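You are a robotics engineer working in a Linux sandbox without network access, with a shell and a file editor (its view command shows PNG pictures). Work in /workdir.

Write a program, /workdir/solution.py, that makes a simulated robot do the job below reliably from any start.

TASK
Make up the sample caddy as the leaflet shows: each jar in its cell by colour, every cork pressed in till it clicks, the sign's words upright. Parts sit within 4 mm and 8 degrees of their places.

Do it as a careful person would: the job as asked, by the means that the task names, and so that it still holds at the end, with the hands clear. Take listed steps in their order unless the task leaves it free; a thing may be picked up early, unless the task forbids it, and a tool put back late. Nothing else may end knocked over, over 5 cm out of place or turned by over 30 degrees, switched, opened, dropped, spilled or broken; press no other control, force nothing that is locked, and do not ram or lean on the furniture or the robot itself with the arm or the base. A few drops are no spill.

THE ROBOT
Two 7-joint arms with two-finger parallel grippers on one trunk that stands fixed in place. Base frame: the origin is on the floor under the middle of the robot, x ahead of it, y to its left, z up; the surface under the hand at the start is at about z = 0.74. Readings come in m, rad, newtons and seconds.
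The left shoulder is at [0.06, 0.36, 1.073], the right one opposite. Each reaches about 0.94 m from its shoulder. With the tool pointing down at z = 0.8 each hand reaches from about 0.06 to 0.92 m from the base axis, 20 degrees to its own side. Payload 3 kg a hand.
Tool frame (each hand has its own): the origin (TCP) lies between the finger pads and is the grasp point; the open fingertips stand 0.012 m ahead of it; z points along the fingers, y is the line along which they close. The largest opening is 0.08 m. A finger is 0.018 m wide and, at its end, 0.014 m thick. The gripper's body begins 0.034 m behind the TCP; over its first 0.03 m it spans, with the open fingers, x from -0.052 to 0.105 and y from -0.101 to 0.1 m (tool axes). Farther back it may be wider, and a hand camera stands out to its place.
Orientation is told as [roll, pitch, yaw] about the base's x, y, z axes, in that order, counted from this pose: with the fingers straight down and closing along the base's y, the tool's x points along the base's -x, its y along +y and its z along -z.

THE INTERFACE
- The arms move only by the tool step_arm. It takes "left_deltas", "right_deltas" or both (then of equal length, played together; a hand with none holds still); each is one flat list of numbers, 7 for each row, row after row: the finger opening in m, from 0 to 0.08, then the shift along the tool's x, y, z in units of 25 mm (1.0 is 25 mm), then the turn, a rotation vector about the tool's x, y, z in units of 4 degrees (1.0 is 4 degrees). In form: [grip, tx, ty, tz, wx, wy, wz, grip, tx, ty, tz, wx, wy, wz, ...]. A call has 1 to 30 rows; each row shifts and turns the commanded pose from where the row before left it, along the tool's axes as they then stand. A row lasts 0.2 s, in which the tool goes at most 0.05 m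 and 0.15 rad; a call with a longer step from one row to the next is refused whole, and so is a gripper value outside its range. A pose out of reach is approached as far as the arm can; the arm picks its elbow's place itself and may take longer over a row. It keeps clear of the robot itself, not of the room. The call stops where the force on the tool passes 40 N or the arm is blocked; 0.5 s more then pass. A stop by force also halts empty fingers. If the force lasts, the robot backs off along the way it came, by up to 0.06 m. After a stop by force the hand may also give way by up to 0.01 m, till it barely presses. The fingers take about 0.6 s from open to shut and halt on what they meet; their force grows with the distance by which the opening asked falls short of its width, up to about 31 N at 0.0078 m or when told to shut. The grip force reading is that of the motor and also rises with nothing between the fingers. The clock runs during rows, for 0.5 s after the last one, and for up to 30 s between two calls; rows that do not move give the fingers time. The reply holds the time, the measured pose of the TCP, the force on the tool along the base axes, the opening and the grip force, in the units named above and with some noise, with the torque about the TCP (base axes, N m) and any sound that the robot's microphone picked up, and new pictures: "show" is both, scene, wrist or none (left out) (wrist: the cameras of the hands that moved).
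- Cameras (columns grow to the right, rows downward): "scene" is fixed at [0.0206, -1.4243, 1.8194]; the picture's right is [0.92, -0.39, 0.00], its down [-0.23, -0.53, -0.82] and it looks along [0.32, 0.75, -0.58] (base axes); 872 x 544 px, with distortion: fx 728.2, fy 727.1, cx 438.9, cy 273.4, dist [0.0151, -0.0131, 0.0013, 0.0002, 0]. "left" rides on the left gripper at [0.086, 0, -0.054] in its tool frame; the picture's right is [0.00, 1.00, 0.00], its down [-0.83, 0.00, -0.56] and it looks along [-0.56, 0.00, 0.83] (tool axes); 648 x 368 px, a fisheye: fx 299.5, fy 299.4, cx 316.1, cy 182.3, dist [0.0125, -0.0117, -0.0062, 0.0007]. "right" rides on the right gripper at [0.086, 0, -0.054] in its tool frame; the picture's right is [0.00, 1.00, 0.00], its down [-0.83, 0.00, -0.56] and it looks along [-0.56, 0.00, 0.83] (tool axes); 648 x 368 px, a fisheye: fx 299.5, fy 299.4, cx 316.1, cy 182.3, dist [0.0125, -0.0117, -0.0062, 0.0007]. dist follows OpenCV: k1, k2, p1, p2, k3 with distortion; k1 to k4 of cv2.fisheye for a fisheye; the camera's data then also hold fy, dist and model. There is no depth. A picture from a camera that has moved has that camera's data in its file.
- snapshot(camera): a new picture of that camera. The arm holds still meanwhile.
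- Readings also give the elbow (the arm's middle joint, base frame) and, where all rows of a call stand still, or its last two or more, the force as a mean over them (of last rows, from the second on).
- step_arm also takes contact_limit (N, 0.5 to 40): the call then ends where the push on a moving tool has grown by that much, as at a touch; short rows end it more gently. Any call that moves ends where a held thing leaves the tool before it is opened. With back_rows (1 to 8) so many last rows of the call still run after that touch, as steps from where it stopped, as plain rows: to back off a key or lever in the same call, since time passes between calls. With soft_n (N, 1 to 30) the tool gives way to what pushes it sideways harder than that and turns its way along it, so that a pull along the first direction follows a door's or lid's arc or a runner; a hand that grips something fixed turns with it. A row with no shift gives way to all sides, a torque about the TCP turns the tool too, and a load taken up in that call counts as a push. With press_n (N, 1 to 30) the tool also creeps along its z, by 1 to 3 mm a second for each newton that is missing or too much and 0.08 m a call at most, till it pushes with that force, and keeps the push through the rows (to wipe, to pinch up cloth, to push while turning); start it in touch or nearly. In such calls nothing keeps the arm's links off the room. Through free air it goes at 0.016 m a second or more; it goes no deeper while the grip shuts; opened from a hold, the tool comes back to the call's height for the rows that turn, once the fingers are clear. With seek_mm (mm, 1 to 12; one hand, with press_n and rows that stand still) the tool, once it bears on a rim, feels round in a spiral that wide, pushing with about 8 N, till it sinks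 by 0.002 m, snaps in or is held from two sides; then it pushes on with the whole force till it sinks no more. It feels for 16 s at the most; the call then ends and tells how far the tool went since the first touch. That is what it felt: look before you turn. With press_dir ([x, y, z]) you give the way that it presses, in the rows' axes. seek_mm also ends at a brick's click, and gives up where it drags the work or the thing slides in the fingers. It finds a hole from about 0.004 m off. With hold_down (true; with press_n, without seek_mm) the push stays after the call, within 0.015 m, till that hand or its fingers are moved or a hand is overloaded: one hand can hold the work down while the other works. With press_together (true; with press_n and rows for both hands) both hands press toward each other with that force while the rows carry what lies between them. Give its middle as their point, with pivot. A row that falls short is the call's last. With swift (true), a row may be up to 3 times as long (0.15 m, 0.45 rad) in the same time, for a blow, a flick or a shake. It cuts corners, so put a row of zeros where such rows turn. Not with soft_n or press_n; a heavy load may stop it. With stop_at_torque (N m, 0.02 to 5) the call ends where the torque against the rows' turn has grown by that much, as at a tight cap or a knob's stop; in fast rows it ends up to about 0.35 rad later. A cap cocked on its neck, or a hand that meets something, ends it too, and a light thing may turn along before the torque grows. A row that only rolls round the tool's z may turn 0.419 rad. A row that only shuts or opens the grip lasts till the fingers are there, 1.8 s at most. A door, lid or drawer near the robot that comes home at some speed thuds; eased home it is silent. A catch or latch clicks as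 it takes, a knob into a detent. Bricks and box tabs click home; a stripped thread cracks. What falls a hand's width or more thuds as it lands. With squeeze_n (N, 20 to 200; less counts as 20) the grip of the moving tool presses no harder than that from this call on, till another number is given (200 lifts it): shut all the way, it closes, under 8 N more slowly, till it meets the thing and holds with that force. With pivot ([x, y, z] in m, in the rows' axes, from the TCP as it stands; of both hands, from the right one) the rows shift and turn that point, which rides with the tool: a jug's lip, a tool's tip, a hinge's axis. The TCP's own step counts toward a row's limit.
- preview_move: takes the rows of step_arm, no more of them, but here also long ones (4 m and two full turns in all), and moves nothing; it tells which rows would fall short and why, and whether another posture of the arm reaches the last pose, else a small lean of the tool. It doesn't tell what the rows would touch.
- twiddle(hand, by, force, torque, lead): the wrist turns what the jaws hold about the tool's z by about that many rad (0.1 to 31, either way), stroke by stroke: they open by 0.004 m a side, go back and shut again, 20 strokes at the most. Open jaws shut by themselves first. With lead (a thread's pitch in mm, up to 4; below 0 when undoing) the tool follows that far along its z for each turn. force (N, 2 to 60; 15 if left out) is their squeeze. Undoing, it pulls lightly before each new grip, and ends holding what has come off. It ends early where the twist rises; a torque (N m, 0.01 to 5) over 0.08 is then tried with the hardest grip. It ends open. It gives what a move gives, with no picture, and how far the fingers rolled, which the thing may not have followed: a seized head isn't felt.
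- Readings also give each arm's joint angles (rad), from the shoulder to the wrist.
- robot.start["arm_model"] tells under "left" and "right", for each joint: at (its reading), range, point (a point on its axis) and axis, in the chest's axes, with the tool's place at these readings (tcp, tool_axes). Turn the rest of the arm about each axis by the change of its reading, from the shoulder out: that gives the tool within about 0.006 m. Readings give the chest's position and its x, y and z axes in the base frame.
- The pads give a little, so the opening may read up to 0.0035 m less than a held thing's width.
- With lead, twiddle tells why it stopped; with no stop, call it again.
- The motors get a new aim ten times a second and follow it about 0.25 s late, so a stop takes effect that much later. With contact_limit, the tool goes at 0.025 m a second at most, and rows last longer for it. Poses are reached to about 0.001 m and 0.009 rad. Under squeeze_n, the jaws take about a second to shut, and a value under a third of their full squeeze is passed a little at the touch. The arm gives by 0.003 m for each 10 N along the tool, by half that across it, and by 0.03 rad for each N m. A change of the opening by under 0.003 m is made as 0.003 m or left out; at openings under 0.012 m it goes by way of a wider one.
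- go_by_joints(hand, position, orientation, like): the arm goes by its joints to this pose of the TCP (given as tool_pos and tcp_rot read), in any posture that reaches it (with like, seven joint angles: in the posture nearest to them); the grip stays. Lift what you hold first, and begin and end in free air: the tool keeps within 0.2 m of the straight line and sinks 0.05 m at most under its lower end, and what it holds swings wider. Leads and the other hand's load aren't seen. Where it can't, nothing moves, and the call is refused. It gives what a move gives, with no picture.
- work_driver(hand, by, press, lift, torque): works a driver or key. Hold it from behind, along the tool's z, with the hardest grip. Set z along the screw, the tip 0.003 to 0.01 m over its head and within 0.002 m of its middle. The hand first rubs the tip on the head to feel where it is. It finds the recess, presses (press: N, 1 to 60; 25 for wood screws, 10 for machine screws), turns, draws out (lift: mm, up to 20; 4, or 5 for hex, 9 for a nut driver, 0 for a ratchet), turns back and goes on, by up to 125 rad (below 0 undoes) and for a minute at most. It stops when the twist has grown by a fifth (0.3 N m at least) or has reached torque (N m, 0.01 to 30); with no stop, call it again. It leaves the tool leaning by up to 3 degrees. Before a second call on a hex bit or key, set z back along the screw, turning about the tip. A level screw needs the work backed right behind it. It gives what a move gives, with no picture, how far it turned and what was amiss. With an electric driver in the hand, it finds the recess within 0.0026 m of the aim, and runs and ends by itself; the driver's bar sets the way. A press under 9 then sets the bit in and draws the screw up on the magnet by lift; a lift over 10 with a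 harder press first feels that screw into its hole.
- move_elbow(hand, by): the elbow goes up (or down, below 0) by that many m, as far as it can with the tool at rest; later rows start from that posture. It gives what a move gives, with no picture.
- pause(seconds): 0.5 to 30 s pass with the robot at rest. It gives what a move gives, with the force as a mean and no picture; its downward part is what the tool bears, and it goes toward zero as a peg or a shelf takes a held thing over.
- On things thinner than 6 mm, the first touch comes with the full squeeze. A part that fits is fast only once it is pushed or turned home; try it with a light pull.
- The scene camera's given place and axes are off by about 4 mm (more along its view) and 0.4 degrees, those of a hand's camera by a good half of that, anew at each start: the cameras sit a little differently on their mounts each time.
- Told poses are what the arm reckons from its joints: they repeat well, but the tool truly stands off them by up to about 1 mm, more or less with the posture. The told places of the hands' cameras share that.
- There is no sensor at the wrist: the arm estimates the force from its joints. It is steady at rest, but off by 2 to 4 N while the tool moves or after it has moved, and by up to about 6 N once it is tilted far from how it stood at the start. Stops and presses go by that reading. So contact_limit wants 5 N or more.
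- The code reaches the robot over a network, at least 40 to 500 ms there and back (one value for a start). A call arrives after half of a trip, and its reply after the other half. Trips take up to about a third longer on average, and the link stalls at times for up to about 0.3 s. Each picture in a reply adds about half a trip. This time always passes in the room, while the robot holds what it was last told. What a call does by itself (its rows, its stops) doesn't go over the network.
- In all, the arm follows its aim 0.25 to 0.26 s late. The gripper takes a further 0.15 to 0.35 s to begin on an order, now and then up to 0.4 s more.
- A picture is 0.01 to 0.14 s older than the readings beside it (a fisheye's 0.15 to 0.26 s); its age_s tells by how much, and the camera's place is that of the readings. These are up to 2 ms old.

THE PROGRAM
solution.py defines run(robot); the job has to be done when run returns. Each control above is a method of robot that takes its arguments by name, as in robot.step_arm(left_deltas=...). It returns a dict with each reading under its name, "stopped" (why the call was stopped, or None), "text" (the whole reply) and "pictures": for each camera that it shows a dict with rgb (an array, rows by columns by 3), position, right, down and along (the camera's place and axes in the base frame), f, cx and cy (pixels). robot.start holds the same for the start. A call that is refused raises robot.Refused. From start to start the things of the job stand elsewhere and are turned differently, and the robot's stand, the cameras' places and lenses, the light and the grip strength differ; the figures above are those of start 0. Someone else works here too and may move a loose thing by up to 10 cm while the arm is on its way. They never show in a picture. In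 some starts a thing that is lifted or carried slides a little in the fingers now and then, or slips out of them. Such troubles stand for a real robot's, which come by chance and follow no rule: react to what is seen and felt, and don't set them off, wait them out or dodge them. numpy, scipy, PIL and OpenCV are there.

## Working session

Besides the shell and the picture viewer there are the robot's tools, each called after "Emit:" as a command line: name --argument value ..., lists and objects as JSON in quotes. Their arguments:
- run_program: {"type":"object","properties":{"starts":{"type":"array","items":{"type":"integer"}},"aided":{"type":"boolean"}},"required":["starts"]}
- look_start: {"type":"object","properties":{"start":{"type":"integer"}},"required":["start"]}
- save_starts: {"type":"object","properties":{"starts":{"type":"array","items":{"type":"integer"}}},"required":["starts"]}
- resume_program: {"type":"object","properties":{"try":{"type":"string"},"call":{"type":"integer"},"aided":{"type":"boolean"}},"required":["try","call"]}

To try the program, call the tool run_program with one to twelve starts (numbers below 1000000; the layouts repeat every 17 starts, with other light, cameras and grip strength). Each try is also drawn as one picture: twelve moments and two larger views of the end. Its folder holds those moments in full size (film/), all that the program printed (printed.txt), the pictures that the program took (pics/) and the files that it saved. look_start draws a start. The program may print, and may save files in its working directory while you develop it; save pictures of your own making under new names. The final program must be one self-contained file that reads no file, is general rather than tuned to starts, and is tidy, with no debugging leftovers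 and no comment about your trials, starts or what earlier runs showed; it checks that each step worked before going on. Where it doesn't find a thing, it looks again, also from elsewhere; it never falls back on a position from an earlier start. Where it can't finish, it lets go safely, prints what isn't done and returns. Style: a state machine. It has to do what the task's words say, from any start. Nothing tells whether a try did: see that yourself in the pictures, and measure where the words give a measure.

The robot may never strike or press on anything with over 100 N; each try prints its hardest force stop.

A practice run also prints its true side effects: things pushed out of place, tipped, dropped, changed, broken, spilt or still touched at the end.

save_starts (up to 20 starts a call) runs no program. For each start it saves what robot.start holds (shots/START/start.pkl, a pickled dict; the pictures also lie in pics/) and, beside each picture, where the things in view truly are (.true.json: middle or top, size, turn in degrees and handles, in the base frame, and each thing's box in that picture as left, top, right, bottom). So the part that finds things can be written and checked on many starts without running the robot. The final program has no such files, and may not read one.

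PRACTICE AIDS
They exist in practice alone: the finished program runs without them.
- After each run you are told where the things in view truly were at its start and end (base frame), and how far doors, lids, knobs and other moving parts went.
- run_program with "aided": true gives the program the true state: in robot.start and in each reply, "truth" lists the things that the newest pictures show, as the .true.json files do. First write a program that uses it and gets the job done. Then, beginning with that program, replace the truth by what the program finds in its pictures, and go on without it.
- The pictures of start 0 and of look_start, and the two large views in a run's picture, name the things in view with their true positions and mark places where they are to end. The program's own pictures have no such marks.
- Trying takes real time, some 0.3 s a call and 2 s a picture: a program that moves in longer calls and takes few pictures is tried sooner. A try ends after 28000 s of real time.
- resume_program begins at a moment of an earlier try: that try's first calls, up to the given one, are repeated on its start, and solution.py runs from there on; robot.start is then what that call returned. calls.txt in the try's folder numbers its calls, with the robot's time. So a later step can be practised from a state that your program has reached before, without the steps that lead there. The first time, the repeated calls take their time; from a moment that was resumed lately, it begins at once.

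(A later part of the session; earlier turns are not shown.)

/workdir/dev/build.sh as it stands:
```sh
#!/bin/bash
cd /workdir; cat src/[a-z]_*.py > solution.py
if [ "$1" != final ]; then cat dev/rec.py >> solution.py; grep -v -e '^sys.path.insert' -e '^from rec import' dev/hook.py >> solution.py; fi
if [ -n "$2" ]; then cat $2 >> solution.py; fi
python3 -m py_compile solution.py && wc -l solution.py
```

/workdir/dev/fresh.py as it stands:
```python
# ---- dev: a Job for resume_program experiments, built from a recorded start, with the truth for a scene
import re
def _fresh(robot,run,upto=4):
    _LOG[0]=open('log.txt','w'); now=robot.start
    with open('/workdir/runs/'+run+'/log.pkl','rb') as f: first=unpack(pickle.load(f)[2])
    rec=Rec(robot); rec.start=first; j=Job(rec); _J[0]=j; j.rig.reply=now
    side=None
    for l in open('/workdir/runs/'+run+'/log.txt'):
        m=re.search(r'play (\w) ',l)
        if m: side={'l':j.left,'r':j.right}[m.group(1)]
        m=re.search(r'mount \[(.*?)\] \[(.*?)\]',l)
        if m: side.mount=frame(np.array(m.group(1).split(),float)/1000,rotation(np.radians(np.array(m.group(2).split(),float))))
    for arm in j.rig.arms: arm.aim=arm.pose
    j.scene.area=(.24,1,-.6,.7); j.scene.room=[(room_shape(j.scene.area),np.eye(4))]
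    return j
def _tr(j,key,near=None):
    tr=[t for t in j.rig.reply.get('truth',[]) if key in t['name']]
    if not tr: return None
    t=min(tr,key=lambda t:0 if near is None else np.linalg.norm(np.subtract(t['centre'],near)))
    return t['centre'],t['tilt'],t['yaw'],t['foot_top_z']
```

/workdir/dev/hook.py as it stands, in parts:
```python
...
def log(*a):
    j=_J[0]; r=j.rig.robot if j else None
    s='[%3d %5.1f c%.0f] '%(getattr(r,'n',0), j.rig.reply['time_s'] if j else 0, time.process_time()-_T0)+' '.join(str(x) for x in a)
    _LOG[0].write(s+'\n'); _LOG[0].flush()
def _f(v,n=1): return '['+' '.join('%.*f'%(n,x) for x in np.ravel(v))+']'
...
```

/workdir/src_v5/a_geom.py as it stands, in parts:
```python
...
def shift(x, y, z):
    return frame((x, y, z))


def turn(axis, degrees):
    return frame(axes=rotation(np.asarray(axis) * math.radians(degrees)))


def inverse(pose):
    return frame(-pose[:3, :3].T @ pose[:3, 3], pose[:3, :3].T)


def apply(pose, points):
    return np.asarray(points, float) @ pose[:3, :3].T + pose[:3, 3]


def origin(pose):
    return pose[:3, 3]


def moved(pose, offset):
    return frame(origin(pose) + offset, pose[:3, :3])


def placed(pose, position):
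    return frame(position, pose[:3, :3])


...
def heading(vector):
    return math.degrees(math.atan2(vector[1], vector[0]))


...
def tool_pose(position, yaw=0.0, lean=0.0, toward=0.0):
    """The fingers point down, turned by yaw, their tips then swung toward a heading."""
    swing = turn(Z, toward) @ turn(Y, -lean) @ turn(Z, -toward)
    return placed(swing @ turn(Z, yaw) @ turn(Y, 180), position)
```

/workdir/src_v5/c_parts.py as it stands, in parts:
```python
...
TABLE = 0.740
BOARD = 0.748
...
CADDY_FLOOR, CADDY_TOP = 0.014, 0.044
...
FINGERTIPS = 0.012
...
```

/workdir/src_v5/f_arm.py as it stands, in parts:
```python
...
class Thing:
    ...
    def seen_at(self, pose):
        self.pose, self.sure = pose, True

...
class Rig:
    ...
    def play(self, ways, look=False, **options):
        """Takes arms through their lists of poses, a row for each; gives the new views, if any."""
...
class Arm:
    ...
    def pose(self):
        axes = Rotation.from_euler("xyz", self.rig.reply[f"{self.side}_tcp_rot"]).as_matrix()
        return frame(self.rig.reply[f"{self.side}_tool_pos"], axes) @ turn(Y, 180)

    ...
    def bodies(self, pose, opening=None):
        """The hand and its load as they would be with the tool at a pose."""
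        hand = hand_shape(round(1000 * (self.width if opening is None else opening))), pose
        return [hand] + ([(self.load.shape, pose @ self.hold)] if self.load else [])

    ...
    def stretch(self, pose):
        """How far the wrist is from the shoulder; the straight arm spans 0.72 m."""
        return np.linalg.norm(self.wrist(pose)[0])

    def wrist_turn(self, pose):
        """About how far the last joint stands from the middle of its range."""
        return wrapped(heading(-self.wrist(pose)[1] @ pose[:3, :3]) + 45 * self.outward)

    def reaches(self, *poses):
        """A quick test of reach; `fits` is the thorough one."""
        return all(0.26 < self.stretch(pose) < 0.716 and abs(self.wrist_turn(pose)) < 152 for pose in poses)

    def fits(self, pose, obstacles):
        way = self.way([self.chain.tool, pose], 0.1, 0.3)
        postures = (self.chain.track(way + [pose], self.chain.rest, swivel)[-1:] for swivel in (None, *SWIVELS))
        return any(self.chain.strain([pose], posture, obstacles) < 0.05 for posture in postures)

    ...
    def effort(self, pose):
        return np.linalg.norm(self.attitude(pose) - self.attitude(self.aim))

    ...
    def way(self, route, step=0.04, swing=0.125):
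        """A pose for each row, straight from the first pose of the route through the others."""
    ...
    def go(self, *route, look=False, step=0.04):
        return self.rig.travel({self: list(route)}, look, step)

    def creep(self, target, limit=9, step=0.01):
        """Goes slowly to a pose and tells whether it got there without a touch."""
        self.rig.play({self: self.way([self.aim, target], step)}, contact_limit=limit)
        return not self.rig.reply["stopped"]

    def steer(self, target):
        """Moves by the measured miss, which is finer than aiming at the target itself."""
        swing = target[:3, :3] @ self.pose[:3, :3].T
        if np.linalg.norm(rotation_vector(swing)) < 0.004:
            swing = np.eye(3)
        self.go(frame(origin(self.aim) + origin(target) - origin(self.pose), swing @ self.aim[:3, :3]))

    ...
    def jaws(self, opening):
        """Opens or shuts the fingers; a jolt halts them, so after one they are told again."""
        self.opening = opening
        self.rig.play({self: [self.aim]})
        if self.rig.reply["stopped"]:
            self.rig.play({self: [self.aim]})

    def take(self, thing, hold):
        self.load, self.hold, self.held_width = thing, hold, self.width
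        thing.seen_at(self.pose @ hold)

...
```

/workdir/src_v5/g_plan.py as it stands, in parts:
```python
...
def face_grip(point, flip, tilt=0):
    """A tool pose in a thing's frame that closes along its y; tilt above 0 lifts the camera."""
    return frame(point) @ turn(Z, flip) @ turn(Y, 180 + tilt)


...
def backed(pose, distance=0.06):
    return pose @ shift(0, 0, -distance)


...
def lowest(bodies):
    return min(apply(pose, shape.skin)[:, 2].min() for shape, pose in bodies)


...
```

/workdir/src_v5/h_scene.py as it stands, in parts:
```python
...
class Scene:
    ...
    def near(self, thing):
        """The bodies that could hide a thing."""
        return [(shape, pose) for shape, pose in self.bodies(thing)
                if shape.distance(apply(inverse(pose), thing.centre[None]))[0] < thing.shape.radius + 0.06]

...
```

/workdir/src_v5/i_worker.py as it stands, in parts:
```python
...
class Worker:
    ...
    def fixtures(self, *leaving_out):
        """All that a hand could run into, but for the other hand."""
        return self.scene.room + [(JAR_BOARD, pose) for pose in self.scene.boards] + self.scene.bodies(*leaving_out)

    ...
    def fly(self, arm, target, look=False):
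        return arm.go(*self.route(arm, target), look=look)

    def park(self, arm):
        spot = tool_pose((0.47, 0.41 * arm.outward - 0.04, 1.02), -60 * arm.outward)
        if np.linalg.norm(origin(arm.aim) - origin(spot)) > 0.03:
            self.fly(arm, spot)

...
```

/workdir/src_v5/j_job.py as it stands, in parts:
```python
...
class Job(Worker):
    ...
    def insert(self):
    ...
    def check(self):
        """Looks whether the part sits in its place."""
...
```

View /workdir/v/a.png

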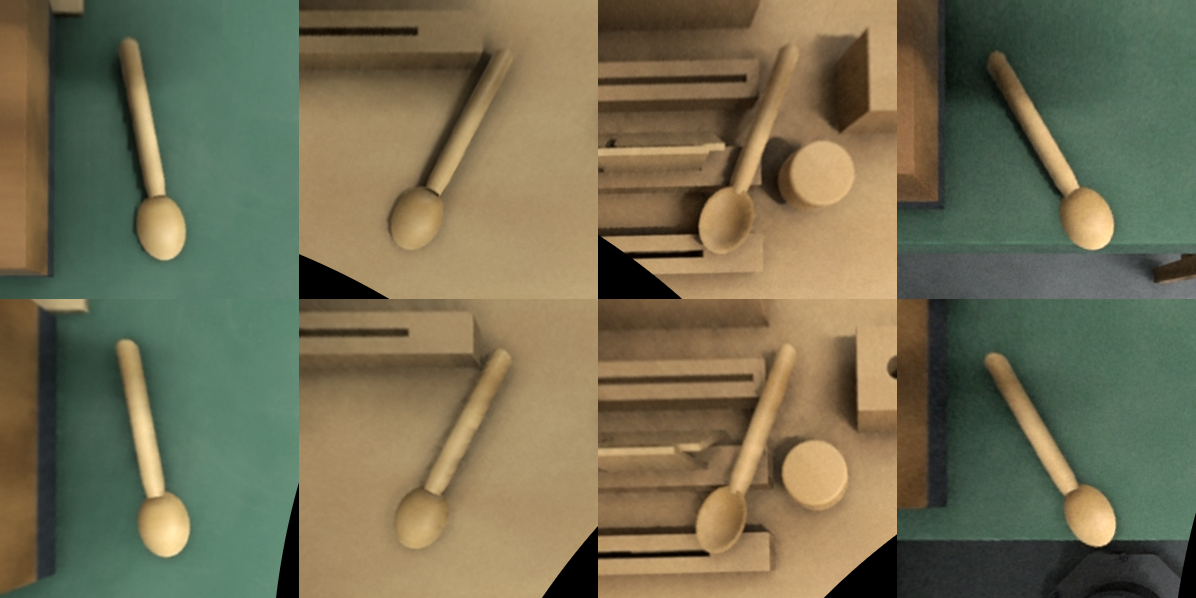

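```bash
cd /workdir; cat > dev/x4.py <<'E'
def run(robot):
    j=_fresh(robot,'019_start120'); s=j.scene
    s.caddy.seen_at(shift(.400,.0175,TABLE)@turn(Z,-90.2)); s.rack.seen_at(shift(.835,-.122,BOARD)@turn(Z,-90))
    for f in (t_pinch,t_sign,t_spoon):
        try: f(j)
        except Exception: log(traceback.format_exc())
def touch(arm,g,axis=Z):
    arm.go(moved(g,.010*axis)); arm.creep(moved(g,-.003*axis),7,.004); log('touch %.1f'%((origin(arm.pose)-origin(g))[2]*1000))
def t_pinch(j):
    arm=j.right; near=[(.657,-.107,.749)]
    def T(tag): log('  TRUE',tag,_tr(j,'short',near[0]))
    P=shift(.657,-.107,BOARD)@turn(Z,-96)
    g=P@shift(0,0,FINGERTIPS)@turn(Z,180)@turn(Y,180)
    arm.opening=.048
    arm.go(moved(arm.aim,.05*Z),moved(g,.1*Z),moved(g,.02*Z),look=True); T('start')
    touch(arm,g)
    arm.jaws(0); T('pinched')
    arm.go(moved(arm.aim,.06*Z),look=True); T('lifted')
    if arm.width<.03: return
    C=j.scene.caddy.pose; near[0]=apply(C,(.09,0,.06))
    g=C@shift(.098-.006,0,CADDY_TOP+FINGERTIPS)@turn(Z,90)@turn(Y,180)
    if not arm.reaches(g) or arm.effort(g)>arm.effort(g@turn(Z,180)): g=g@turn(Z,180)
    arm.go(moved(arm.aim,.05*Z),moved(g,.06*Z),moved(g,.02*Z),look=True); T('over caddy')
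    touch(arm,g); arm.jaws(.048); arm.go(moved(arm.aim,.06*Z),look=True); T('laid')
    c=np.array(_tr(j,'short',near[0])[0])
    L=shift(c[0],c[1],TABLE+CADDY_TOP+.0015)@turn(Z,-90.2+90)@turn(X,90)@shift(0,0,-.02)
    log('plate frame',_f(L[:3,1]),_f(L[:3,2]))
    scoop(j,arm,L,.04,50,T)
def scoop(j,arm,L,H,beta,T,w=.03):
    opts=[face_grip((0,0,H-.002),f) for f in (0,180)]
    grip=min(opts,key=lambda q: arm.effort(L@turn(X,-beta)@q)+9*(not arm.reaches(L@turn(X,-beta)@q)))
    G=L@turn(X,-beta)@grip; side=np.sign((G[:3,1])@(L@turn(X,-beta))[:3,1])
    def tool(th,depth,under=0):
        E=apply(L@turn(X,-th),(0,-.0015,H))
        return placed(G,E)@shift(0,side*(w/2-under),depth-FINGERTIPS)
    arm.opening=w; start=tool(0,.008,.003)
    log('lowest %.1f'%(1000*(lowest(arm.bodies(start,w))-TABLE)),'reach',arm.reaches(start),arm.stretch(start))
    arm.go(backed(start,.06),look=True); arm.go(backed(start,.02)); arm.creep(start); T('under')
    end=beta-math.degrees(w/2/H)*.7
    for th in np.linspace(0,end,4)[1:]:
        arm.go(tool(th,.008+.006*th/end),step=.005); T(th)
    arm.go(G,step=.005); T('G'); arm.jaws(0); T('shut')
    arm.go(moved(G,.03*Z),tool_pose(origin(G)+.06*Z,heading(-G[:3,0])),look=True); T('upright'); log('tcp',_f(origin(arm.pose),4))
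    up=tool_pose((.55,-.42,.80),heading(-G[:3,0])); arm.go(moved(arm.aim,.05*Z),moved(up,.1*Z),up); arm.jaws(.08); j.park(arm)
def t_sign(j):
    arm=j.left
    def T(tag): log('  TRUE',tag,_tr(j,'sign'))
    g=tool_pose((.39,.388,TABLE+.003+FINGERTIPS),-60); arm.opening=.06
    arm.go(moved(g,.1*Z),moved(g,.02*Z),look=True); T('start'); touch(arm,g)
    to=tool_pose((.40,.1155+.0575+.03,origin(arm.aim)[2]),0)
    j.rig.play({arm:[arm.aim]*2+arm.way([arm.aim,to],.012,.06)},press_n=8); T('dragged')
    arm.go(moved(arm.aim,.05*Z),look=True); T('left')
    c=np.array(_tr(j,'sign')[0]); H=.115
    S=shift(c[0],.1155,TABLE)
    def tool(back,up,rho,opening):
        R=S@shift(0,back,up)@turn(X,-rho)@turn(Y,180)
        side=np.sign(R[:3,1]@S[:3,1])
        return R@shift(0,-side*opening/2,-FINGERTIPS)
    o=.08; arm.opening=o; rho=3; b=c[1]+.0575-.1155
    arm.go(tool(b+.006,.03,rho,o)); arm.go(tool(b+.006,.01,rho,o))
    arm.creep(tool(b+.006,-.003,rho,o),7,.004); zt=origin(arm.pose)[2]-origin(tool(b+.006,0,rho,o))[2]; log('touch at inner corner height %.1f'%(zt*1000))
    arm.go(tool(b+.006,zt+.002,rho,o)); arm.steer(tool(b+.006,zt,rho,o)); off=inverse(tool(b+.006,zt,rho,o))@arm.aim
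    arm.go(tool(b-.003,zt,rho,o)@off,step=.003); T('pushed')
    arm.go(tool(b-.02,zt+.005,rho,o)@off,step=.006); T('no stop')
    c=np.array(_tr(j,'sign')[0]); b=c[1]+.0575-.1155
    arm.go(tool(b+.006,zt+.005,rho,o)@off); arm.go(tool(b+.006,zt+.002,rho,o)@off); arm.steer(tool(b+.006,zt-.0003,rho,o)); off=inverse(tool(b+.006,zt,rho,o))@arm.aim
    r=H-.002
    arm.go(tool(r,zt,rho,o)@off,step=.003); T('at stop'); log('caddy',_tr(j,'caddy'))
    for th in (2,5,10,20,35,50,62):
        a=math.radians(th); rr=np.interp(th,(0,5,20,62),(rho,rho,20,20))
        dep=np.interp(th,(0,20,62),(0,0,.012))
        arm.go(tool(r*math.cos(a)+.0015*math.sin(a),zt+r*math.sin(a),rr,o)@off@shift(0,0,dep),step=.004,look=th in (20,62)); T(th)
        if th==10 and _tr(j,'sign')[1]>88: break
    log('caddy',_tr(j,'caddy'))
    arm.jaws(0); T('shut')
    arm.go(moved(arm.aim,.05*Z),look=True); T('up')
    arm.go(tool_pose((.45,.33,.87),0)); arm.jaws(.08); j.park(arm)
def t_spoon(j):
    s=j.scene; sp=s.spoon
    def T(tag): log('  TRUE',tag,_tr(j,'spoon'))
    P=shift(.398,-.128,.745)@turn(Z,-169)@turn(Y,90)@shift(0,0,-.0545); sp.in_rack=None; sp.seen_at(P)
    g=P@face_grip((-.0098,0,.092),0,-45)
    log('reach',[(a.reaches(g),a.stretch(g),a.wrist_turn(g),a.reaches(backed(g))) for a in j.rig.arms])
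    arm=j.left; j.park(j.right); arm.opening=.04
    j.fly(arm,moved(g,.08*Z),look=True); T('start'); touch(arm,g); arm.jaws(0); T('shut')
    arm.take(sp,inverse(arm.pose)@P); arm.go(moved(arm.aim,.08*Z),look=True); T('lifted')
    seats=[sp.seat@turn(Z,a) for a in (90,-90)]
    log([(a.reaches(s.caddy.pose@q@inverse(arm.hold)),a.fits(s.caddy.pose@q@inverse(arm.hold),j.fixtures(sp))) for a in [arm] for q in seats])
    sp.seat=min(seats,key=lambda q:arm.effort(s.caddy.pose@q@inverse(arm.hold))+9*(not arm.reaches(s.caddy.pose@q@inverse(arm.hold))))
    j.arm=arm; j.part=sp; j.insert(); j.check(); T('end')
E
cat dev/fresh.py dev/x4.py > /tmp/e.py; bash dev/build.sh dev /tmp/e.py
```

```text
2344 solution.py
```

Emit:
resume_program --try "019_start120" --call 83 --aided true

```text
start 120: the program ran to its end; ended at 339 s after 40 calls; force stops 0; side effects: caddy spoon is still touched; picture: runs/022_start120/film.png
truly, at the start (base frame, m): sample caddy middle [0.742, 0.167, 0.762], turned -177.0 degrees; long divider middle [0.791, -0.122, 0.768], turned -90.0 degrees; short divider middle [0.746, -0.122, 0.768], turned -90.0 degrees; short divider middle [0.701, -0.122, 0.768], turned -90.0 degrees; sample jar middle [0.642, 0.433, 0.778], turned -96.0 degrees; sample jar middle [0.762, 0.548, 0.778], turned 139.0 degrees; sample jar middle [0.563, 0.452, 0.778], turned 89.0 degrees; sample jar middle [0.787, 0.329, 0.778], turned -117.0 degrees; sample jar middle [0.696, 0.297, 0.778], turned 158.0 degrees; sample jar middle [0.808, 0.435, 0.778], turned -173.0 degrees; sample spoon middle [0.786, -0.272, 0.802], turned -90.0 degrees; header sign middle [0.836, -0.122, 0.805], turned -90.0 degrees; cork stopper middle [0.525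, 0.185, 0.751], turned 129.0 degrees; cork stopper middle [0.795, 0.056, 0.751], turned 59.0 degrees; cork stopper middle [0.656, -0.35, 0.756], turned 171.0 degrees; cork stopper middle [0.654, 0.041, 0.751], turned 127.0 degrees
truly, at the end (base frame, m): sample caddy middle [0.401, 0.006, 0.762], turned -91.0 degrees; long divider middle [0.489, -0.019, 0.741], turned -89.0 degrees; short divider middle [0.746, -0.122, 0.768], turned -90.0 degrees; short divider middle [0.657, -0.107, 0.749], turned -96.0 degrees; sample jar middle [0.642, 0.433, 0.778], turned -96.0 degrees; sample jar middle [0.762, 0.548, 0.778], turned 139.0 degrees; sample jar middle [0.563, 0.452, 0.778], turned 89.0 degrees; sample jar middle [0.787, 0.329, 0.778], turned -117.0 degrees; sample jar middle [0.696, 0.297, 0.778], turned 158.0 degrees; sample jar middle [0.808, 0.435, 0.778], turned -173.0 degrees; sample spoon middle [0.387, -0.071, 0.823], turned -135.0 degrees; header sign middle [0.401, 0.162, 0.741], turned -1.0 degrees; cork stopper middle [0.795, 0.056, 0.751], turned 59.0 degrees; cork stopper middle [0.656, -0.35, 0.756], turned 171.0 degrees; cork stopper middle [0.654, 0.041, 0.751], turned 127.0 degrees; cork stopper middle [0.52, 0.059, 0.751], turned -25.0 degrees
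```

```bash
cd /workdir; cut -c1-190 runs/022_start120/log.txt | sed 's/^\[ *\([0-9]*\) [^]]*\]/\1/'
```

```text
1   play r 16 L  [656.7 -107.0 780.4] err [-0.3 0.0 0.4] [-0.15 0.25 -0.18] w 48.0 F [2.9, 0.2, -1.0] j3 0.2 
1   TRUE start ([0.657, -0.107, 0.749], 90, -96.0, [0.748, 0.751])
2   play r 1   [656.5 -107.0 772.1] err [-0.5 0.0 2.1] [-0.13 -0.10 -0.18] w 47.6 F [-0.4, -0.7, 7.2] j3 0.2 
3   play r 4  {'contact_limit': 7} [656.7 -107.0 772.0] err [0.0 0.0 0.0] [-0.04 -0.34 -0.29] w 48.0 F [1.6, 0.1, 1.1] j3 0.2 
3     TEXT ['stopped in row 3 (right hand): TOUCH']
3 touch 12.0
4   play r 1   [656.9 -106.5 771.4] err [0.2 0.5 -0.6] [0.13 0.16 0.11] w 0.0 F [1.5, 0.6, 0.7] j3 0.2 
4   TRUE pinched ([0.657, -0.107, 0.749], 90, -96.0, [0.748, 0.751])
5   play r 2 L  [657.1 -106.7 831.9] err [0.4 0.3 -0.1] [0.13 0.16 0.11] w 0.0 F [3.0, 0.2, 0.1] j3 0.2 
5   TRUE lifted ([0.657, -0.107, 0.749], 90, -96.0, [0.748, 0.751])
6   play l 14 L  [390.5 387.9 775.1] err [0.5 -0.1 0.1] [0.16 -0.04 -0.10] w 59.8 F [0.4, -1.6, 0.1] j3 -0.1 
6   TRUE start ([0.39, 0.388, 0.741], 90, -60.0, [0.74, 0.743])
7   play l 1   [390.9 387.8 765.1] err [0.9 -0.2 0.1] [0.16 -0.04 -0.10] w 59.8 F [2.5, 0.5, 3.2] j3 -0.0 
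8   play l 4  {'contact_limit': 7} [390.1 387.3 755.2] err [0.1 -0.7 -0.0] [0.10 0.06 -0.10] w 59.8 F [2.0, -1.1, 2.8] j3 0.0 
8     TEXT ['stopped in row 4 (left hand): TOUCH']
8 touch 0.2
9   play l 20  {'press_n': 8} [400.8 203.8 755.4] err [0.8 0.8 0.1] [0.00 -0.11 0.11] w 59.7 F [2.2, 3.6, 6.9] j3 -0.2 
9   TRUE dragged ([0.4, 0.204, 0.741], 90, 0.0, [0.74, 0.743])
10   play l 2 L  [400.1 202.9 802.9] err [0.0 0.0 0.0] [-0.00 0.00 0.00] w 59.8 F [2.8, 0.1, 0.0] j3 -0.5 
10   TRUE left ([0.4, 0.204, 0.741], 90, 0.0, [0.74, 0.743])
11   play l 1   [399.9 228.3 783.6] err [-0.1 0.1 -0.5] [-0.04 0.00 -0.23] w 79.8 F [-0.9, -1.6, 2.8] j3 -0.3 
12   play l 1   [400.0 227.9 763.8] err [0.0 -0.3 -0.3] [-0.04 0.00 -0.23] w 79.8 F [1.7, 0.1, 2.0] j3 -0.2 
13   play l 4  {'contact_limit': 7} [399.2 228.7 754.8] err [-0.8 0.5 -0.0] [0.08 -0.00 -0.23] w 79.9 F [1.5, 1.2, 5.0] j3 -0.1 
13     TEXT ['stopped in row 4 (left hand): TOUCH']
13 touch at inner corner height 0.7
14   play l 1   [399.9 228.4 757.3] err [-0.1 0.2 0.5] [-0.04 0.00 -0.17] w 79.8 F [2.5, 1.5, 3.3] j3 -0.1 
15   play l 1   [400.2 228.0 754.8] err [0.1 0.0 0.5] [0.08 -0.00 -0.29] w 79.8 F [1.2, 0.6, 3.6] j3 -0.1 
16   play l 4   [399.4 219.3 755.2] err [-0.7 0.3 0.9] [0.08 -0.00 -0.17] w 79.8 F [1.2, -0.3, 1.9] j3 -0.1 
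16   TRUE pushed ([0.401, 0.201, 0.741], 90, 0.0, [0.74, 0.743])
17   play l 3   [400.6 202.8 759.4] err [0.5 0.8 0.1] [0.02 -0.00 -0.17] w 79.8 F [1.2, 0.4, 1.0] j3 -0.2 
17   TRUE no stop ([0.401, 0.192, 0.741], 90, 0.0, [0.74, 0.743])
18   play l 1   [399.8 216.0 759.7] err [-0.3 0.0 0.4] [-0.09 0.00 -0.29] w 79.8 F [0.9, -0.3, -0.2] j3 -0.2 
19   play l 1   [400.2 216.4 756.8] err [0.1 0.4 0.5] [0.02 -0.00 -0.17] w 79.8 F [1.8, -2.1, 1.0] j3 -0.1 
20   play l 1   [399.9 216.3 755.0] err [-0.0 0.6 1.0] [0.08 -0.00 -0.17] w 79.8 F [-0.1, -0.2, 0.8] j3 -0.1 
21   play l 9   [398.7 191.3 754.3] err [-1.2 2.6 0.3] [0.71 0.00 -0.00] w 80.0 F [1.1, 6.8, 6.8] j3 -0.2 
21   TRUE at stop ([0.4, 0.173, 0.741], 90, 0.0, [0.74, 0.743])
21 caddy ([0.401, 0.017, 0.762], 0, -90.0, [0.74, 0.784])
22   play l 1   [399.1 190.3 757.0] err [0.0 0.0 0.0] [0.08 0.11 -0.11] w 80.0 F [0.2, 4.3, 0.1] j3 -0.2 
22   TRUE 2 ([0.4, 0.173, 0.742], 91, 0.0, [0.74, 0.745])
23   play l 2   [400.1 189.3 763.7] err [0.2 0.9 -0.1] [0.08 0.11 -0.11] w 80.0 F [2.2, 6.1, -0.3] j3 -0.2 
23   TRUE 5 ([0.401, 0.172, 0.746], 94, 0.0, [0.74, 0.752])
24   play l 4   [400.5 189.2 778.2] err [0.6 0.4 0.7] [0.24 -0.11 -0.11] w 80.0 F [-0.4, 6.7, 1.1] j3 -0.1 
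24   TRUE 10 ([0.401, 0.171, 0.751], 100, 0.0, [0.74, 0.762])
24 caddy ([0.401, 0.016, 0.762], 0, -90.0, [0.74, 0.784])
25   play l 1   [401.2 187.6 778.7] err [0.0 0.0 0.0] [-0.27 -0.06 -0.11] w 0.0 F [0.9, 0.1, 0.5] j3 -0.1 
25   TRUE shut ([0.401, 0.162, 0.741], 90, -1.0, [0.74, 0.743])
26   play l 2 L  [401.2 187.6 828.3] err [0.0 0.0 -0.4] [-0.27 -0.06 -0.11] w 0.0 F [1.1, 0.0, 1.2] j3 -0.3 
26   TRUE up ([0.401, 0.162, 0.741], 90, -1.0, [0.74, 0.743])
27   play l 4   [450.2 329.5 870.2] err [0.2 -0.5 0.2] [-0.17 -0.00 0.06] w 0.0 F [0.6, -0.5, 0.8] j3 -0.5 
28   play l 1   [450.2 329.5 870.2] err [0.2 -0.5 0.2] [-0.17 -0.00 0.06] w 80.0 F [0.5, -0.5, 0.7] j3 -0.5 
29   play l 11   [469.8 370.0 1020.1] err [-0.2 0.0 0.1] [-0.24 0.19 0.01] w 80.0 F [2.4, -0.1, -0.4] j3 -0.7 
29 reach [(True, np.float64(0.4888745480830689), -36.339539164807206, True), (True, np.float64(0.26825146174701053), 49.953927919865635, False)]
30   play r 13   [470.6 -450.5 1019.6] err [0.6 -0.5 -0.4] [0.23 0.06 0.39] w 0.0 F [2.8, 1.6, -1.2] j3 -0.0 
31   play l 19 L  [360.1 -135.1 835.7] err [-1.1 0.1 0.9] [0.08 0.04 -0.23] w 40.0 F [1.7, 1.0, 2.1] j3 0.0 
31   TRUE start ([0.398, -0.128, 0.745], 90, -79.0, [0.739, 0.751])
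32   play l 2   [360.5 -134.8 765.4] err [-0.7 0.4 0.6] [0.08 0.04 -0.23] w 40.0 F [0.7, -0.7, 1.9] j3 0.0 
33   play l 4  {'contact_limit': 7} [360.1 -135.6 754.9] err [-1.1 -0.4 0.0] [-0.00 0.02 -0.31] w 40.0 F [3.7, 0.3, 2.9] j3 0.0 
33     TEXT ['stopped in row 4 (left hand): TOUCH']
33 touch 0.1
34   play l 1   [360.0 -135.6 754.9] err [-1.2 -0.4 0.0] [-0.00 0.02 -0.31] w 22.6 F [3.8, 0.1, 2.5] j3 0.0 
34   TRUE shut ([0.398, -0.128, 0.745], 90, -78.0, [0.739, 0.751])
35   play l 2 L  [359.9 -135.4 835.1] err [-1.3 -0.2 0.2] [-0.00 0.02 -0.31] w 22.6 F [2.2, 0.0, 0.3] j3 0.0  | vs truth [-0.1 0.2 0.2] tilt 90 yaw -78.0
35   TRUE lifted ([0.398, -0.128, 0.825], 90, -78.0, [0.819, 0.831])
35 [(True, False), (True, True)]
35 == insert spoon
36   play l 15 L  [401.2 -62.9 907.4] err [-0.9 -0.2 0.1] [-0.10 -0.04 -0.17] w 22.6 F [-0.2, -0.3, -1.0] j3 0.4  | vs truth [0.3 0.3 -0.4] tilt 1 yaw -96.0
36     settle 0.86 [400.5 5.2 740.0] tilt 0.0 yaw -90.4 moved [0.5 -12.3 0.0]
36   see_caddy  | vs truth [-0.5 -0.8 0.0] tilt 0 yaw -91.0
36   see_load 1 spoon score 0.70 slid [0.0 0.5 -0.1] [0.1 0.0 -0.1]  | vs truth [0.4 -0.2 -0.3] tilt 1 yaw -96.0 | was  [0.3 0.3 -0.4] tilt 1 yaw -96.0
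37   play l 1   [402.3 -75.1 892.0] err [-0.9 -0.8 -0.0] [-0.10 -0.04 -0.17] w 22.6 F [1.3, -0.1, -1.9] j3 0.4  | vs truth [0.5 -0.4 0.3] tilt 1 yaw -96.0
38   play l 1   [402.4 -74.1 887.4] err [-0.8 -0.4 0.2] [-0.10 -0.04 -0.17] w 22.6 F [2.4, -1.8, 1.1] j3 0.4  | vs truth [-0.4 -0.4 -0.3] tilt 1 yaw -96.0
39   play l 1   [402.6 -74.3 883.6] err [-0.5 -0.2 0.6] [-0.10 -0.04 -0.17] w 22.6 F [2.1, -1.2, -0.6] j3 0.4  | vs truth [-0.2 -0.6 -0.1] tilt 1 yaw -96.0
39   > sink
40 TROUBLE the spoon has slipped out of the fingers
40 Traceback (most recent call last):
  File "solution.py", line 2259, in run
    try: f(j)
         ~^^^
  File "solution.py", line 2344, in t_spoon
    j.arm=arm; j.part=sp; j.insert(); j.check(); T('end')
                          ~~~~~~~~^^
  File "solution.py", line 2195, in g
    r=f(*a,**k)
  File "solution.py", line 2050, in insert
    self.sink(arm, part, home)
    ~~~~~~~~~^^^^^^^^^^^^^^^^^
  File "solution.py", line 2195, in g
    r=f(*a,**k)
  File "solution.py", line 1726, in sink
    arm.creep(moved(arm.aim, Z * (deepest - height())), 6)
    ~~~~~~~~~^^^^^^^^^^^^^^^^^^^^^^^^^^^^^^^^^^^^^^^^^^^^^
  File "solution.py", line 1032, in creep
    self.rig.play({self: self.way([self.aim, target], step)}, contact_limit=limit)
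    ~~~~~~~~~~~~~^^^^^^^^^^^^^^^^^^^^^^^^^^^^^^^^^^^^^^^^^^^^^^^^^^^^^^^^^^^^^^^^^
  File "solution.py", line 2195, in g
    r=f(*a,**k)
  File "solution.py", line 885, in play
    self.call(self.robot.step_arm, parts, **rows, **options)
    ~~~~~~~~~^^^^^^^^^^^^^^^^^^^^^^^^^^^^^^^^^^^^^^^^^^^^^^^
  File "solution.py", line 874, in call
    arm.check_load()
    ~~~~~~~~~~~~~~^^
  File "solution.py", line 1074, in check_load
    raise lost.missed("has slipped out of the fingers")
<run_path>.Trouble: the spoon has slipped out of the fingers
```

```bash
cd /workdir; python3 - <<'E'
s=open('dev/x4.py').read()
s=s.replace("""    arm.opening=.048
    arm.go(moved(arm.aim,.05*Z),moved(g,.1*Z),moved(g,.02*Z),look=True); T('start')
    touch(arm,g)
""","""    arm.opening=.05; d=moved(g,.003*Z)@turn(Z,90)
    arm.go(moved(arm.aim,.05*Z),moved(d,.1*Z),moved(d,.02*Z),look=True); T('start')
    touch(arm,d); j.rig.play({arm:[arm.aim]*2+arm.way([arm.aim,moved(arm.aim,-.03*X)],.012,.06)},press_n=8); T('dragged')
    g=moved(g,-.03*X); arm.opening=.048; arm.go(moved(arm.aim,.03*Z),moved(g,.03*Z),look=True); T('left')
    touch(arm,g)
""")
s=s.replace("if th==10 and _tr(j,'sign')[1]>88: break","if th==10 and abs(_tr(j,'sign')[1]-90)<2: break")
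s=s.replace("face_grip((-.0098,0,.092),0,-45)","face_grip((-.0098,0,.068),0,-45)").replace("arm.opening=.04\n    j.fly(arm,moved(g,.08*Z)","arm.opening=.024\n    j.fly(arm,moved(g,.08*Z)")
s=s.replace("""    arm.jaws(0); T('shut')
    arm.go(moved(arm.aim,.05*Z),look=True); T('up')""","""    for w in (.056,.032,.012):
        step=(arm.opening-w)/2; arm.opening=w; arm.go(moved(arm.aim,arm.aim[:3,1]*step*np.sign(arm.aim[1,1]))); T(w)
    arm.jaws(0); T('shut')
    arm.go(moved(arm.aim,.05*Z),look=True); T('up')""")
s=s.replace("for th in (2,5,10,20,35,50,62):","for th in (2,5,10,20,35,50,62,66):")
s=s.replace("arm.go(tool_pose((.45,.33,.87),0)); arm.jaws(.08); j.park(arm)","arm.go(tool_pose((.45,.33,.87),0),look=True); T('held'); log('tcp',_f(origin(arm.pose),4)); arm.jaws(.08); j.park(arm)")
open('dev/x4.py','w').write(s)
E
cat dev/fresh.py dev/x4.py > /tmp/e.py; bash dev/build.sh dev /tmp/e.py
```

```text
2348 solution.py
```

Emit:
resume_program --try "019_start120" --call 83 --aided true

```text
start 120: the program ran to its end; ended at 380 s after 57 calls; force stops 0; side effects: none; picture: runs/023_start120/film.png
truly, at the start (base frame, m): sample caddy middle [0.742, 0.167, 0.762], turned -177.0 degrees; long divider middle [0.791, -0.122, 0.768], turned -90.0 degrees; short divider middle [0.746, -0.122, 0.768], turned -90.0 degrees; short divider middle [0.701, -0.122, 0.768], turned -90.0 degrees; sample jar middle [0.642, 0.433, 0.778], turned -96.0 degrees; sample jar middle [0.762, 0.548, 0.778], turned 139.0 degrees; sample jar middle [0.563, 0.452, 0.778], turned 89.0 degrees; sample jar middle [0.787, 0.329, 0.778], turned -117.0 degrees; sample jar middle [0.696, 0.297, 0.778], turned 158.0 degrees; sample jar middle [0.808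, 0.435, 0.778], turned -173.0 degrees; sample spoon middle [0.786, -0.272, 0.802], turned -90.0 degrees; header sign middle [0.836, -0.122, 0.805], turned -90.0 degrees; cork stopper middle [0.525, 0.185, 0.751], turned 129.0 degrees; cork stopper middle [0.795, 0.056, 0.751], turned 59.0 degrees; cork stopper middle [0.656, -0.35, 0.756], turned 171.0 degrees; cork stopper middle [0.654, 0.041, 0.751], turned 127.0 degrees
truly, at the end (base frame, m): sample caddy middle [0.401, 0.016, 0.762], turned -90.0 degrees; long divider middle [0.489, -0.019, 0.741], turned -89.0 degrees; short divider middle [0.745, -0.122, 0.768], turned -90.0 degrees; short divider middle [0.622, -0.106, 0.749], turned -96.0 degrees; sample jar middle [0.642, 0.433, 0.778], turned -96.0 degrees; sample jar middle [0.762, 0.548, 0.778], turned 139.0 degrees; sample jar middle [0.563, 0.452, 0.778], turned 89.0 degrees; sample jar middle [0.787, 0.329, 0.778], turned -117.0 degrees; sample jar middle [0.696, 0.297, 0.778], turned 158.0 degrees; sample jar middle [0.808, 0.435, 0.778], turned -173.0 degrees; sample spoon middle [0.398, -0.128, 0.745], turned -79.0 degrees; header sign middle [0.401, 0.172, 0.741], turned 0.0 degrees; cork stopper middle [0.525, 0.185, 0.751], turned 129.0 degrees; cork stopper middle [0.795, 0.056, 0.751], turned 59.0 degrees; cork stopper middle [0.656, -0.35, 0.756], turned 171.0 degrees; cork stopper middle [0.654, 0.041, 0.751], turned 127.0 degrees
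```

```bash
cd /workdir; cut -c1-170 runs/023_start120/log.txt | sed 's/^\[ *\([0-9]*\) [^]]*\]/\1/' | sed 's/err \[[^]]*\] \[[^]]*\]//; s/j3 .*//' | grep -v -e '^ ' -e TEXT
```

```text
1   play r 16 L  [657.2 -106.7 782.5]  w 50.0 F [2.6, -0.1, -0.7] 
1   TRUE start ([0.657, -0.107, 0.749], 90, -96.0, [0.748, 0.751])
2   play r 1   [656.3 -106.1 773.0]  w 50.0 F [2.7, 0.7, 0.6] 
3   play r 4  {'contact_limit': 7} [657.0 -106.2 763.4]  w 50.0 F [1.4, 1.1, 1.0] 
3 touch 0.4
4   play r 5  {'press_n': 8} [628.6 -106.1 763.1]  w 49.9 F [5.8, -1.3, 6.3] 
4   TRUE dragged ([0.633, -0.107, 0.749], 90, -97.0, [0.748, 0.751])
5   play r 14 L  [626.8 -106.7 785.3]  w 46.9 F [1.6, 0.0, -1.2] 
5   TRUE left ([0.633, -0.107, 0.749], 90, -97.0, [0.748, 0.751])
6   play r 1   [627.2 -106.6 770.3]  w 46.9 F [2.0, -0.2, 1.0] 
7   play r 4  {'contact_limit': 7} [628.0 -106.2 763.0]  w 47.0 F [2.1, -0.1, 1.9] 
7 touch 3.0
8   play r 1   [627.0 -106.5 763.3]  w 0.0 F [3.2, 0.1, 2.6] 
8   TRUE pinched ([0.622, -0.106, 0.749], 90, -96.0, [0.748, 0.751])
9   play r 2 L  [626.6 -106.8 822.5]  w 0.0 F [0.9, -0.3, -0.9] 
9   TRUE lifted ([0.622, -0.106, 0.749], 90, -96.0, [0.748, 0.751])
10   play l 14 L  [390.2 388.5 775.4]  w 59.8 F [0.6, -0.8, 0.2] 
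10   TRUE start ([0.39, 0.388, 0.741], 90, -60.0, [0.74, 0.743])
11   play l 1   [390.6 388.2 765.3]  w 59.8 F [0.1, 0.7, 3.0] 
12   play l 4  {'contact_limit': 7} [390.2 387.6 755.7]  w 59.8 F [0.9, -0.8, 3.1] 
12 touch 0.7
13   play l 20  {'press_n': 8} [401.2 204.2 755.1]  w 59.7 F [2.3, 3.8, 10.6] 
13   TRUE dragged ([0.401, 0.204, 0.741], 90, 0.0, [0.74, 0.743])
14   play l 2 L  [400.2 203.1 802.6]  w 59.8 F [1.3, -1.0, 0.8] 
14   TRUE left ([0.401, 0.204, 0.741], 90, 0.0, [0.74, 0.743])
15   play l 1   [400.8 228.5 784.4]  w 79.8 F [0.8, -1.8, 1.8] 
16   play l 1   [401.3 228.1 765.0]  w 79.8 F [0.8, -1.3, 0.9] 
17   play l 4  {'contact_limit': 7} [400.1 228.7 754.8]  w 79.9 F [0.7, 1.5, 2.3] 
17 touch at inner corner height 0.7
18   play l 1   [401.1 228.3 756.5]  w 79.8 F [0.1, 1.4, 0.4] 
19   play l 1   [401.0 228.3 755.4]  w 79.8 F [0.7, -0.1, 1.8] 
20   play l 3   [400.6 218.5 755.4]  w 79.8 F [1.1, 1.5, 1.3] 
20   TRUE pushed ([0.401, 0.2, 0.741], 90, 0.0, [0.74, 0.743])
21   play l 3   [401.5 202.4 759.7]  w 79.8 F [0.2, 1.3, 0.6] 
21   TRUE no stop ([0.401, 0.194, 0.741], 90, 0.0, [0.74, 0.743])
22   play l 1   [400.9 217.5 759.9]  w 79.8 F [1.3, -1.0, -0.2] 
23   play l 1   [401.2 218.1 757.1]  w 79.8 F [1.9, -0.3, 0.9] 
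24   play l 1   [401.2 217.8 755.1]  w 79.8 F [1.6, 0.2, 7.3] 
25   play l 10   [399.7 191.7 754.5]  w 80.0 F [-1.6, 7.3, 7.7] 
25   TRUE at stop ([0.4, 0.174, 0.741], 90, 0.0, [0.74, 0.743])
25 caddy ([0.401, 0.017, 0.762], 0, -90.0, [0.74, 0.784])
26   play l 1   [400.0 190.4 757.0]  w 80.0 F [-0.5, 5.8, 0.1] 
26   TRUE 2 ([0.4, 0.172, 0.742], 91, 0.0, [0.74, 0.745])
27   play l 2   [400.6 189.3 764.5]  w 80.0 F [0.8, 5.9, 0.0] 
27   TRUE 5 ([0.401, 0.172, 0.746], 95, 0.0, [0.74, 0.752])
28   play l 4   [401.2 189.6 778.4]  w 80.0 F [0.5, 5.5, 1.4] 
28   TRUE 10 ([0.401, 0.171, 0.751], 100, 0.0, [0.74, 0.762])
29   play l 7 L  [401.9 186.4 804.8]  w 79.8 F [-0.5, -0.5, 2.2] 
29   TRUE 20 ([0.401, 0.172, 0.741], 90, 0.0, [0.74, 0.743])
30   play l 7   [400.4 174.3 826.0]  w 79.8 F [0.7, -1.2, 0.8] 
30   TRUE 35 ([0.401, 0.172, 0.741], 90, 0.0, [0.74, 0.743])
31   play l 7   [400.0 153.7 843.7]  w 79.8 F [0.9, 1.2, 0.2] 
31   TRUE 50 ([0.401, 0.172, 0.741], 90, 0.0, [0.74, 0.743])
32   play l 6 L  [400.2 133.1 854.1]  w 79.8 F [1.0, 0.8, 0.9] 
32   TRUE 62 ([0.401, 0.172, 0.741], 90, 0.0, [0.74, 0.743])
33   play l 2   [399.5 125.9 857.1]  w 79.8 F [1.0, -1.0, 1.6] 
33   TRUE 66 ([0.401, 0.172, 0.741], 90, 0.0, [0.74, 0.743])
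33 caddy ([0.401, 0.016, 0.762], 0, -90.0, [0.74, 0.784])
34   play l 1   [400.2 137.0 853.1]  w 55.8 F [-0.4, -1.2, 0.3] 
34   TRUE 0.056 ([0.401, 0.172, 0.741], 90, 0.0, [0.74, 0.743])
35   play l 1   [399.6 148.2 848.9]  w 31.8 F [1.3, 0.1, 1.8] 
35   TRUE 0.032 ([0.401, 0.172, 0.741], 90, 0.0, [0.74, 0.743])
36   play l 1   [399.7 157.9 845.3]  w 11.8 F [1.4, -1.1, 4.4] 
36   TRUE 0.012 ([0.401, 0.172, 0.741], 90, 0.0, [0.74, 0.743])
37   play l 1   [399.7 157.9 845.3]  w 0.0 F [1.4, -1.0, 4.3] 
37   TRUE shut ([0.401, 0.172, 0.741], 90, 0.0, [0.74, 0.743])
38   play l 2 L  [399.8 157.9 895.2]  w 0.0 F [0.3, 0.1, 0.6] 
38   TRUE up ([0.401, 0.172, 0.741], 90, 0.0, [0.74, 0.743])
39   play l 5 L  [449.8 331.2 869.6]  w 0.0 F [0.2, -3.5, 0.8] 
39   TRUE held ([0.401, 0.172, 0.741], 90, 0.0, [0.74, 0.743])
39 tcp [0.4498 0.3312 0.8696]
40   play l 1   [449.8 331.1 869.7]  w 80.0 F [0.1, -3.6, 0.8] 
41   play l 11   [469.5 370.9 1019.9]  w 80.0 F [0.8, -0.5, -1.1] 
41 reach [(True, np.float64(0.4925558606664512), -38.095433834898984, True), (True, np.float64(0.2851989106673684), 55.792361275720054, False)]
42   play r 13   [470.9 -450.1 1019.3]  w 0.0 F [2.2, 2.1, -0.8] 
43   play l 19 L  [384.0 -129.8 835.1]  w 24.0 F [3.0, -0.5, 2.5] 
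43   TRUE start ([0.398, -0.128, 0.745], 90, -79.0, [0.739, 0.751])
44   play l 2   [384.0 -130.1 769.5]  w 24.0 F [1.7, 1.3, 15.1] 
45   play l 4  {'contact_limit': 7} [383.8 -129.9 769.3]  w 24.0 F [2.1, -0.4, 6.0] 
45 touch 14.5
46   play l 1   [383.8 -130.0 769.7]  w 0.0 F [2.0, 0.2, 8.0] 
46   TRUE shut ([0.398, -0.128, 0.745], 90, -79.0, [0.739, 0.751])
47   play l 2 L  [383.7 -129.5 849.0]  w 0.0 F [2.8, 0.5, 2.4] 
47   TRUE lifted ([0.398, -0.128, 0.745], 90, -79.0, [0.739, 0.751])
47 [(True, False), (True, True)]
47 == insert spoon
48   play l 15 L  [417.0 -62.5 882.6]  w 0.0 F [1.6, -0.9, -1.2] 
48     settle 0.88 [400.4 14.8 740.0] tilt 0.0 yaw -90.2 moved [0.4 -2.7 0.0]
48   see_caddy  | vs truth [-0.6 -1.2 0.0] tilt 0 yaw -90.0
48   see_load 1 spoon score -0.01 slid [-0.0 -0.9 0.0] [-0.0 -0.0 0.0]  | was 
49   play l 1   [417.9 -64.6 868.0]  w 0.0 F [1.0, 0.0, -1.0] 
50   play l 1   [416.5 -65.2 862.7]  w 0.0 F [2.4, -2.4, -1.7] 
51   play l 1   [417.6 -65.7 858.6]  w 0.0 F [2.8, -1.5, -0.9] 
51   > sink
52   play l 4  {'contact_limit': 6} [417.4 -65.6 821.3]  w 0.0 F [1.7, -0.5, 1.2] 
52   < sink 
53   play l 1   [417.4 -65.7 821.2]  w 10.0 F [1.6, -0.5, 1.3] 
54   play l 2   [417.3 -65.7 871.3]  w 10.0 F [1.1, -0.2, -1.0] 
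54 == check spoon
55   play l 23 L  [398.9 -70.7 905.7]  w 80.0 F [2.3, -0.4, -0.9] 
55     settle 0.91 [400.3 14.5 740.0] tilt 0.0 yaw -90.2 moved [-0.1 -0.3 0.0]
55   see_caddy  | vs truth [-0.7 -1.5 0.0] tilt 0 yaw -90.0
55     settle 0.08 [388.7 -62.4 754.0] tilt 0.0 yaw 179.8 moved [-3.7 3.1 0.0]
56   play l 11 L  [401.1 -62.4 906.4]  w 80.0 F [2.2, -1.6, 0.4] 
56     settle 0.89 [400.3 14.3 740.0] tilt 0.0 yaw -90.1 moved [0.1 -0.2 0.0]
56   see_caddy  | vs truth [-0.7 -1.7 0.0] tilt 0 yaw -90.0
56     settle 0.17 [389.0 -66.9 754.0] tilt 0.0 yaw 179.9 moved [-3.7 -1.2 0.0]
57   play l 18 L  [392.7 -74.1 905.7]  w 80.0 F [2.3, 2.1, 1.2] 
57     settle 0.88 [400.3 14.8 740.0] tilt 0.0 yaw -90.1 moved [-0.0 0.5 0.0]
57   see_caddy  | vs truth [-0.7 -1.2 0.0] tilt 0 yaw -90.0
57     settle 0.02 [392.4 -62.0 754.0] tilt 0.0 yaw 179.9 moved [-0.2 3.2 0.0]
57 TROUBLE the spoon is not in its place
57 Traceback (most recent call last):
<run_path>.Trouble: the spoon is not in its place
```

```bash
cd /workdir; python3 - <<'E'
s=open('dev/x4.py').read()
s=s.replace("g=moved(g,-.03*X); arm.opening=.048;","g=placed(g,np.r_[_tr(j,'short',near[0])[0][:2],origin(g)[2]]); arm.opening=.048;")
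a=s.index("    def tool(back,up,rho,opening):"); b=s.index("def t_spoon")
s=s[:a]+"""    rho=3
    def tool(back,up): return S@shift(0,back,up)@turn(X,rho)@turn(Z,-90)@turn(Y,180)@shift(.009,0,-FINGERTIPS)
    log('tool x',_f(tool(0,0)[:3,0]),_f(tool(0,0)[:3,2],2),arm.reaches(tool(.14,0)),arm.wrist_turn(tool(.14,0)))
    b=c[1]+.0575-.1155; arm.opening=.06
    j.fly(arm,tool(b+.006,.03)); touch(arm,tool(b+.006,0)); off=inverse(tool(b+.006,0))@arm.aim
    r=H-.003
    arm.go(tool(r,0)@off,step=.004); T('at stop'); log('caddy',_tr(j,'caddy'))
    for th in (5,12,25,40,55,70,85,92,100):
        a=math.radians(th); r=np.interp(th,(0,40,70,85),(H-.003,H-.007,H-.004,H-.002)); back=np.interp(th,(40,70),(0,.004))
        arm.go(tool(r*math.cos(a)+.002*math.sin(a)-back,r*math.sin(a))@off,step=.004,look=th in (25,70,100)); T(th)
        if th>=12 and abs(_tr(j,'sign')[1]-90)<2: break
    log('caddy',_tr(j,'caddy'))
    arm.go(moved(arm.aim,.05*Z),look=True); T('up'); j.park(arm); T('parked')
"""+s[b:]
s=s.replace("""    g=P@face_grip((-.0098,0,.068),0,-45)
""","""    arm=j.right; g=P@face_grip((-.007,0,.06),0,-90); g=min((g,g@turn(Z,180)),key=lambda q:abs(arm.wrist_turn(q))); arm.opening=.024
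    j.fly(arm,moved(g,.05*Z),look=True); touch(arm,g); arm.jaws(0); T('shut'); hold=inverse(arm.pose)@P
    P=shift(.44,-.25,.745)@turn(Z,-100)@turn(Y,90)@shift(0,0,-.0545); g=P@inverse(hold)
    arm.go(moved(arm.aim,.05*Z),moved(g,.05*Z),moved(g,.01*Z),look=True); arm.creep(g,7); arm.jaws(.024); arm.go(moved(arm.aim,.05*Z),look=True); T('moved')
    sp.seen_at(P)
    g=P@face_grip((-.0098,0,.068),0,-45)
""").replace("arm=j.left; j.park(j.right); arm.opening=.024","arm.opening=.024")
open('dev/x4.py','w').write(s)
E
cat dev/fresh.py dev/x4.py > /tmp/e.py; bash dev/build.sh dev /tmp/e.py
cat > dev/show.sh <<'E'
cut -c1-${2:-170} /workdir/runs/$1*/log.txt | sed 's/^\[ *\([0-9]*\) [^]]*\]/\1/' | sed 's/err \[[^]]*\] \[[^]]*\]//; s/j3 [-0-9.]*//' | grep -v -e '^ ' -e TEXT
E
```

```text
2341 solution.py
```

Emit:
resume_program --try "019_start120" --call 83 --aided true

```text
start 120: the program ran to its end; ended at 427 s after 72 calls; force stops 2, the hardest at 40 N; side effects: caddy spoon is still touched; picture: runs/024_start120/film.png
truly, at the start (base frame, m): sample caddy middle [0.742, 0.167, 0.762], turned -177.0 degrees; long divider middle [0.791, -0.122, 0.768], turned -90.0 degrees; short divider middle [0.746, -0.122, 0.768], turned -90.0 degrees; short divider middle [0.701, -0.122, 0.768], turned -90.0 degrees; sample jar middle [0.642, 0.433, 0.778], turned -96.0 degrees; sample jar middle [0.762, 0.548, 0.778], turned 139.0 degrees; sample jar middle [0.563, 0.452, 0.778], turned 89.0 degrees; sample jar middle [0.787, 0.329, 0.778], turned -117.0 degrees; sample jar middle [0.696, 0.297, 0.778], turned 158.0 degrees; sample jar middle [0.808, 0.435, 0.778], turned -173.0 degrees; sample spoon middle [0.786, -0.272, 0.802],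 turned -90.0 degrees; header sign middle [0.836, -0.122, 0.805], turned -90.0 degrees; cork stopper middle [0.525, 0.185, 0.751], turned 129.0 degrees; cork stopper middle [0.795, 0.056, 0.751], turned 59.0 degrees; cork stopper middle [0.656, -0.35, 0.756], turned 171.0 degrees; cork stopper middle [0.654, 0.041, 0.751], turned 127.0 degrees
truly, at the end (base frame, m): sample caddy middle [0.401, 0.012, 0.762], turned -90.0 degrees; long divider middle [0.489, -0.019, 0.741], turned -89.0 degrees; short divider middle [0.745, -0.122, 0.768], turned -90.0 degrees; short divider middle [0.397, -0.054, 0.785], turned 172.0 degrees; sample jar middle [0.642, 0.433, 0.778], turned -96.0 degrees; sample jar middle [0.762, 0.548, 0.778], turned 139.0 degrees; sample jar middle [0.563, 0.452, 0.778], turned 89.0 degrees; sample jar middle [0.787, 0.329, 0.778], turned -117.0 degrees; sample jar middle [0.696, 0.297, 0.778], turned 158.0 degrees; sample jar middle [0.808, 0.435, 0.778], turned -173.0 degrees; sample spoon middle [0.39, -0.07, 0.841], turned 100.0 degrees; header sign middle [0.401, 0.169, 0.741], turned 0.0 degrees; cork stopper middle [0.525, 0.185, 0.751], turned 129.0 degrees; cork stopper middle [0.795, 0.056, 0.751], turned 59.0 degrees; cork stopper middle [0.656, -0.35, 0.756], turned 171.0 degrees; cork stopper middle [0.654, 0.041, 0.751], turned 127.0 degrees
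```

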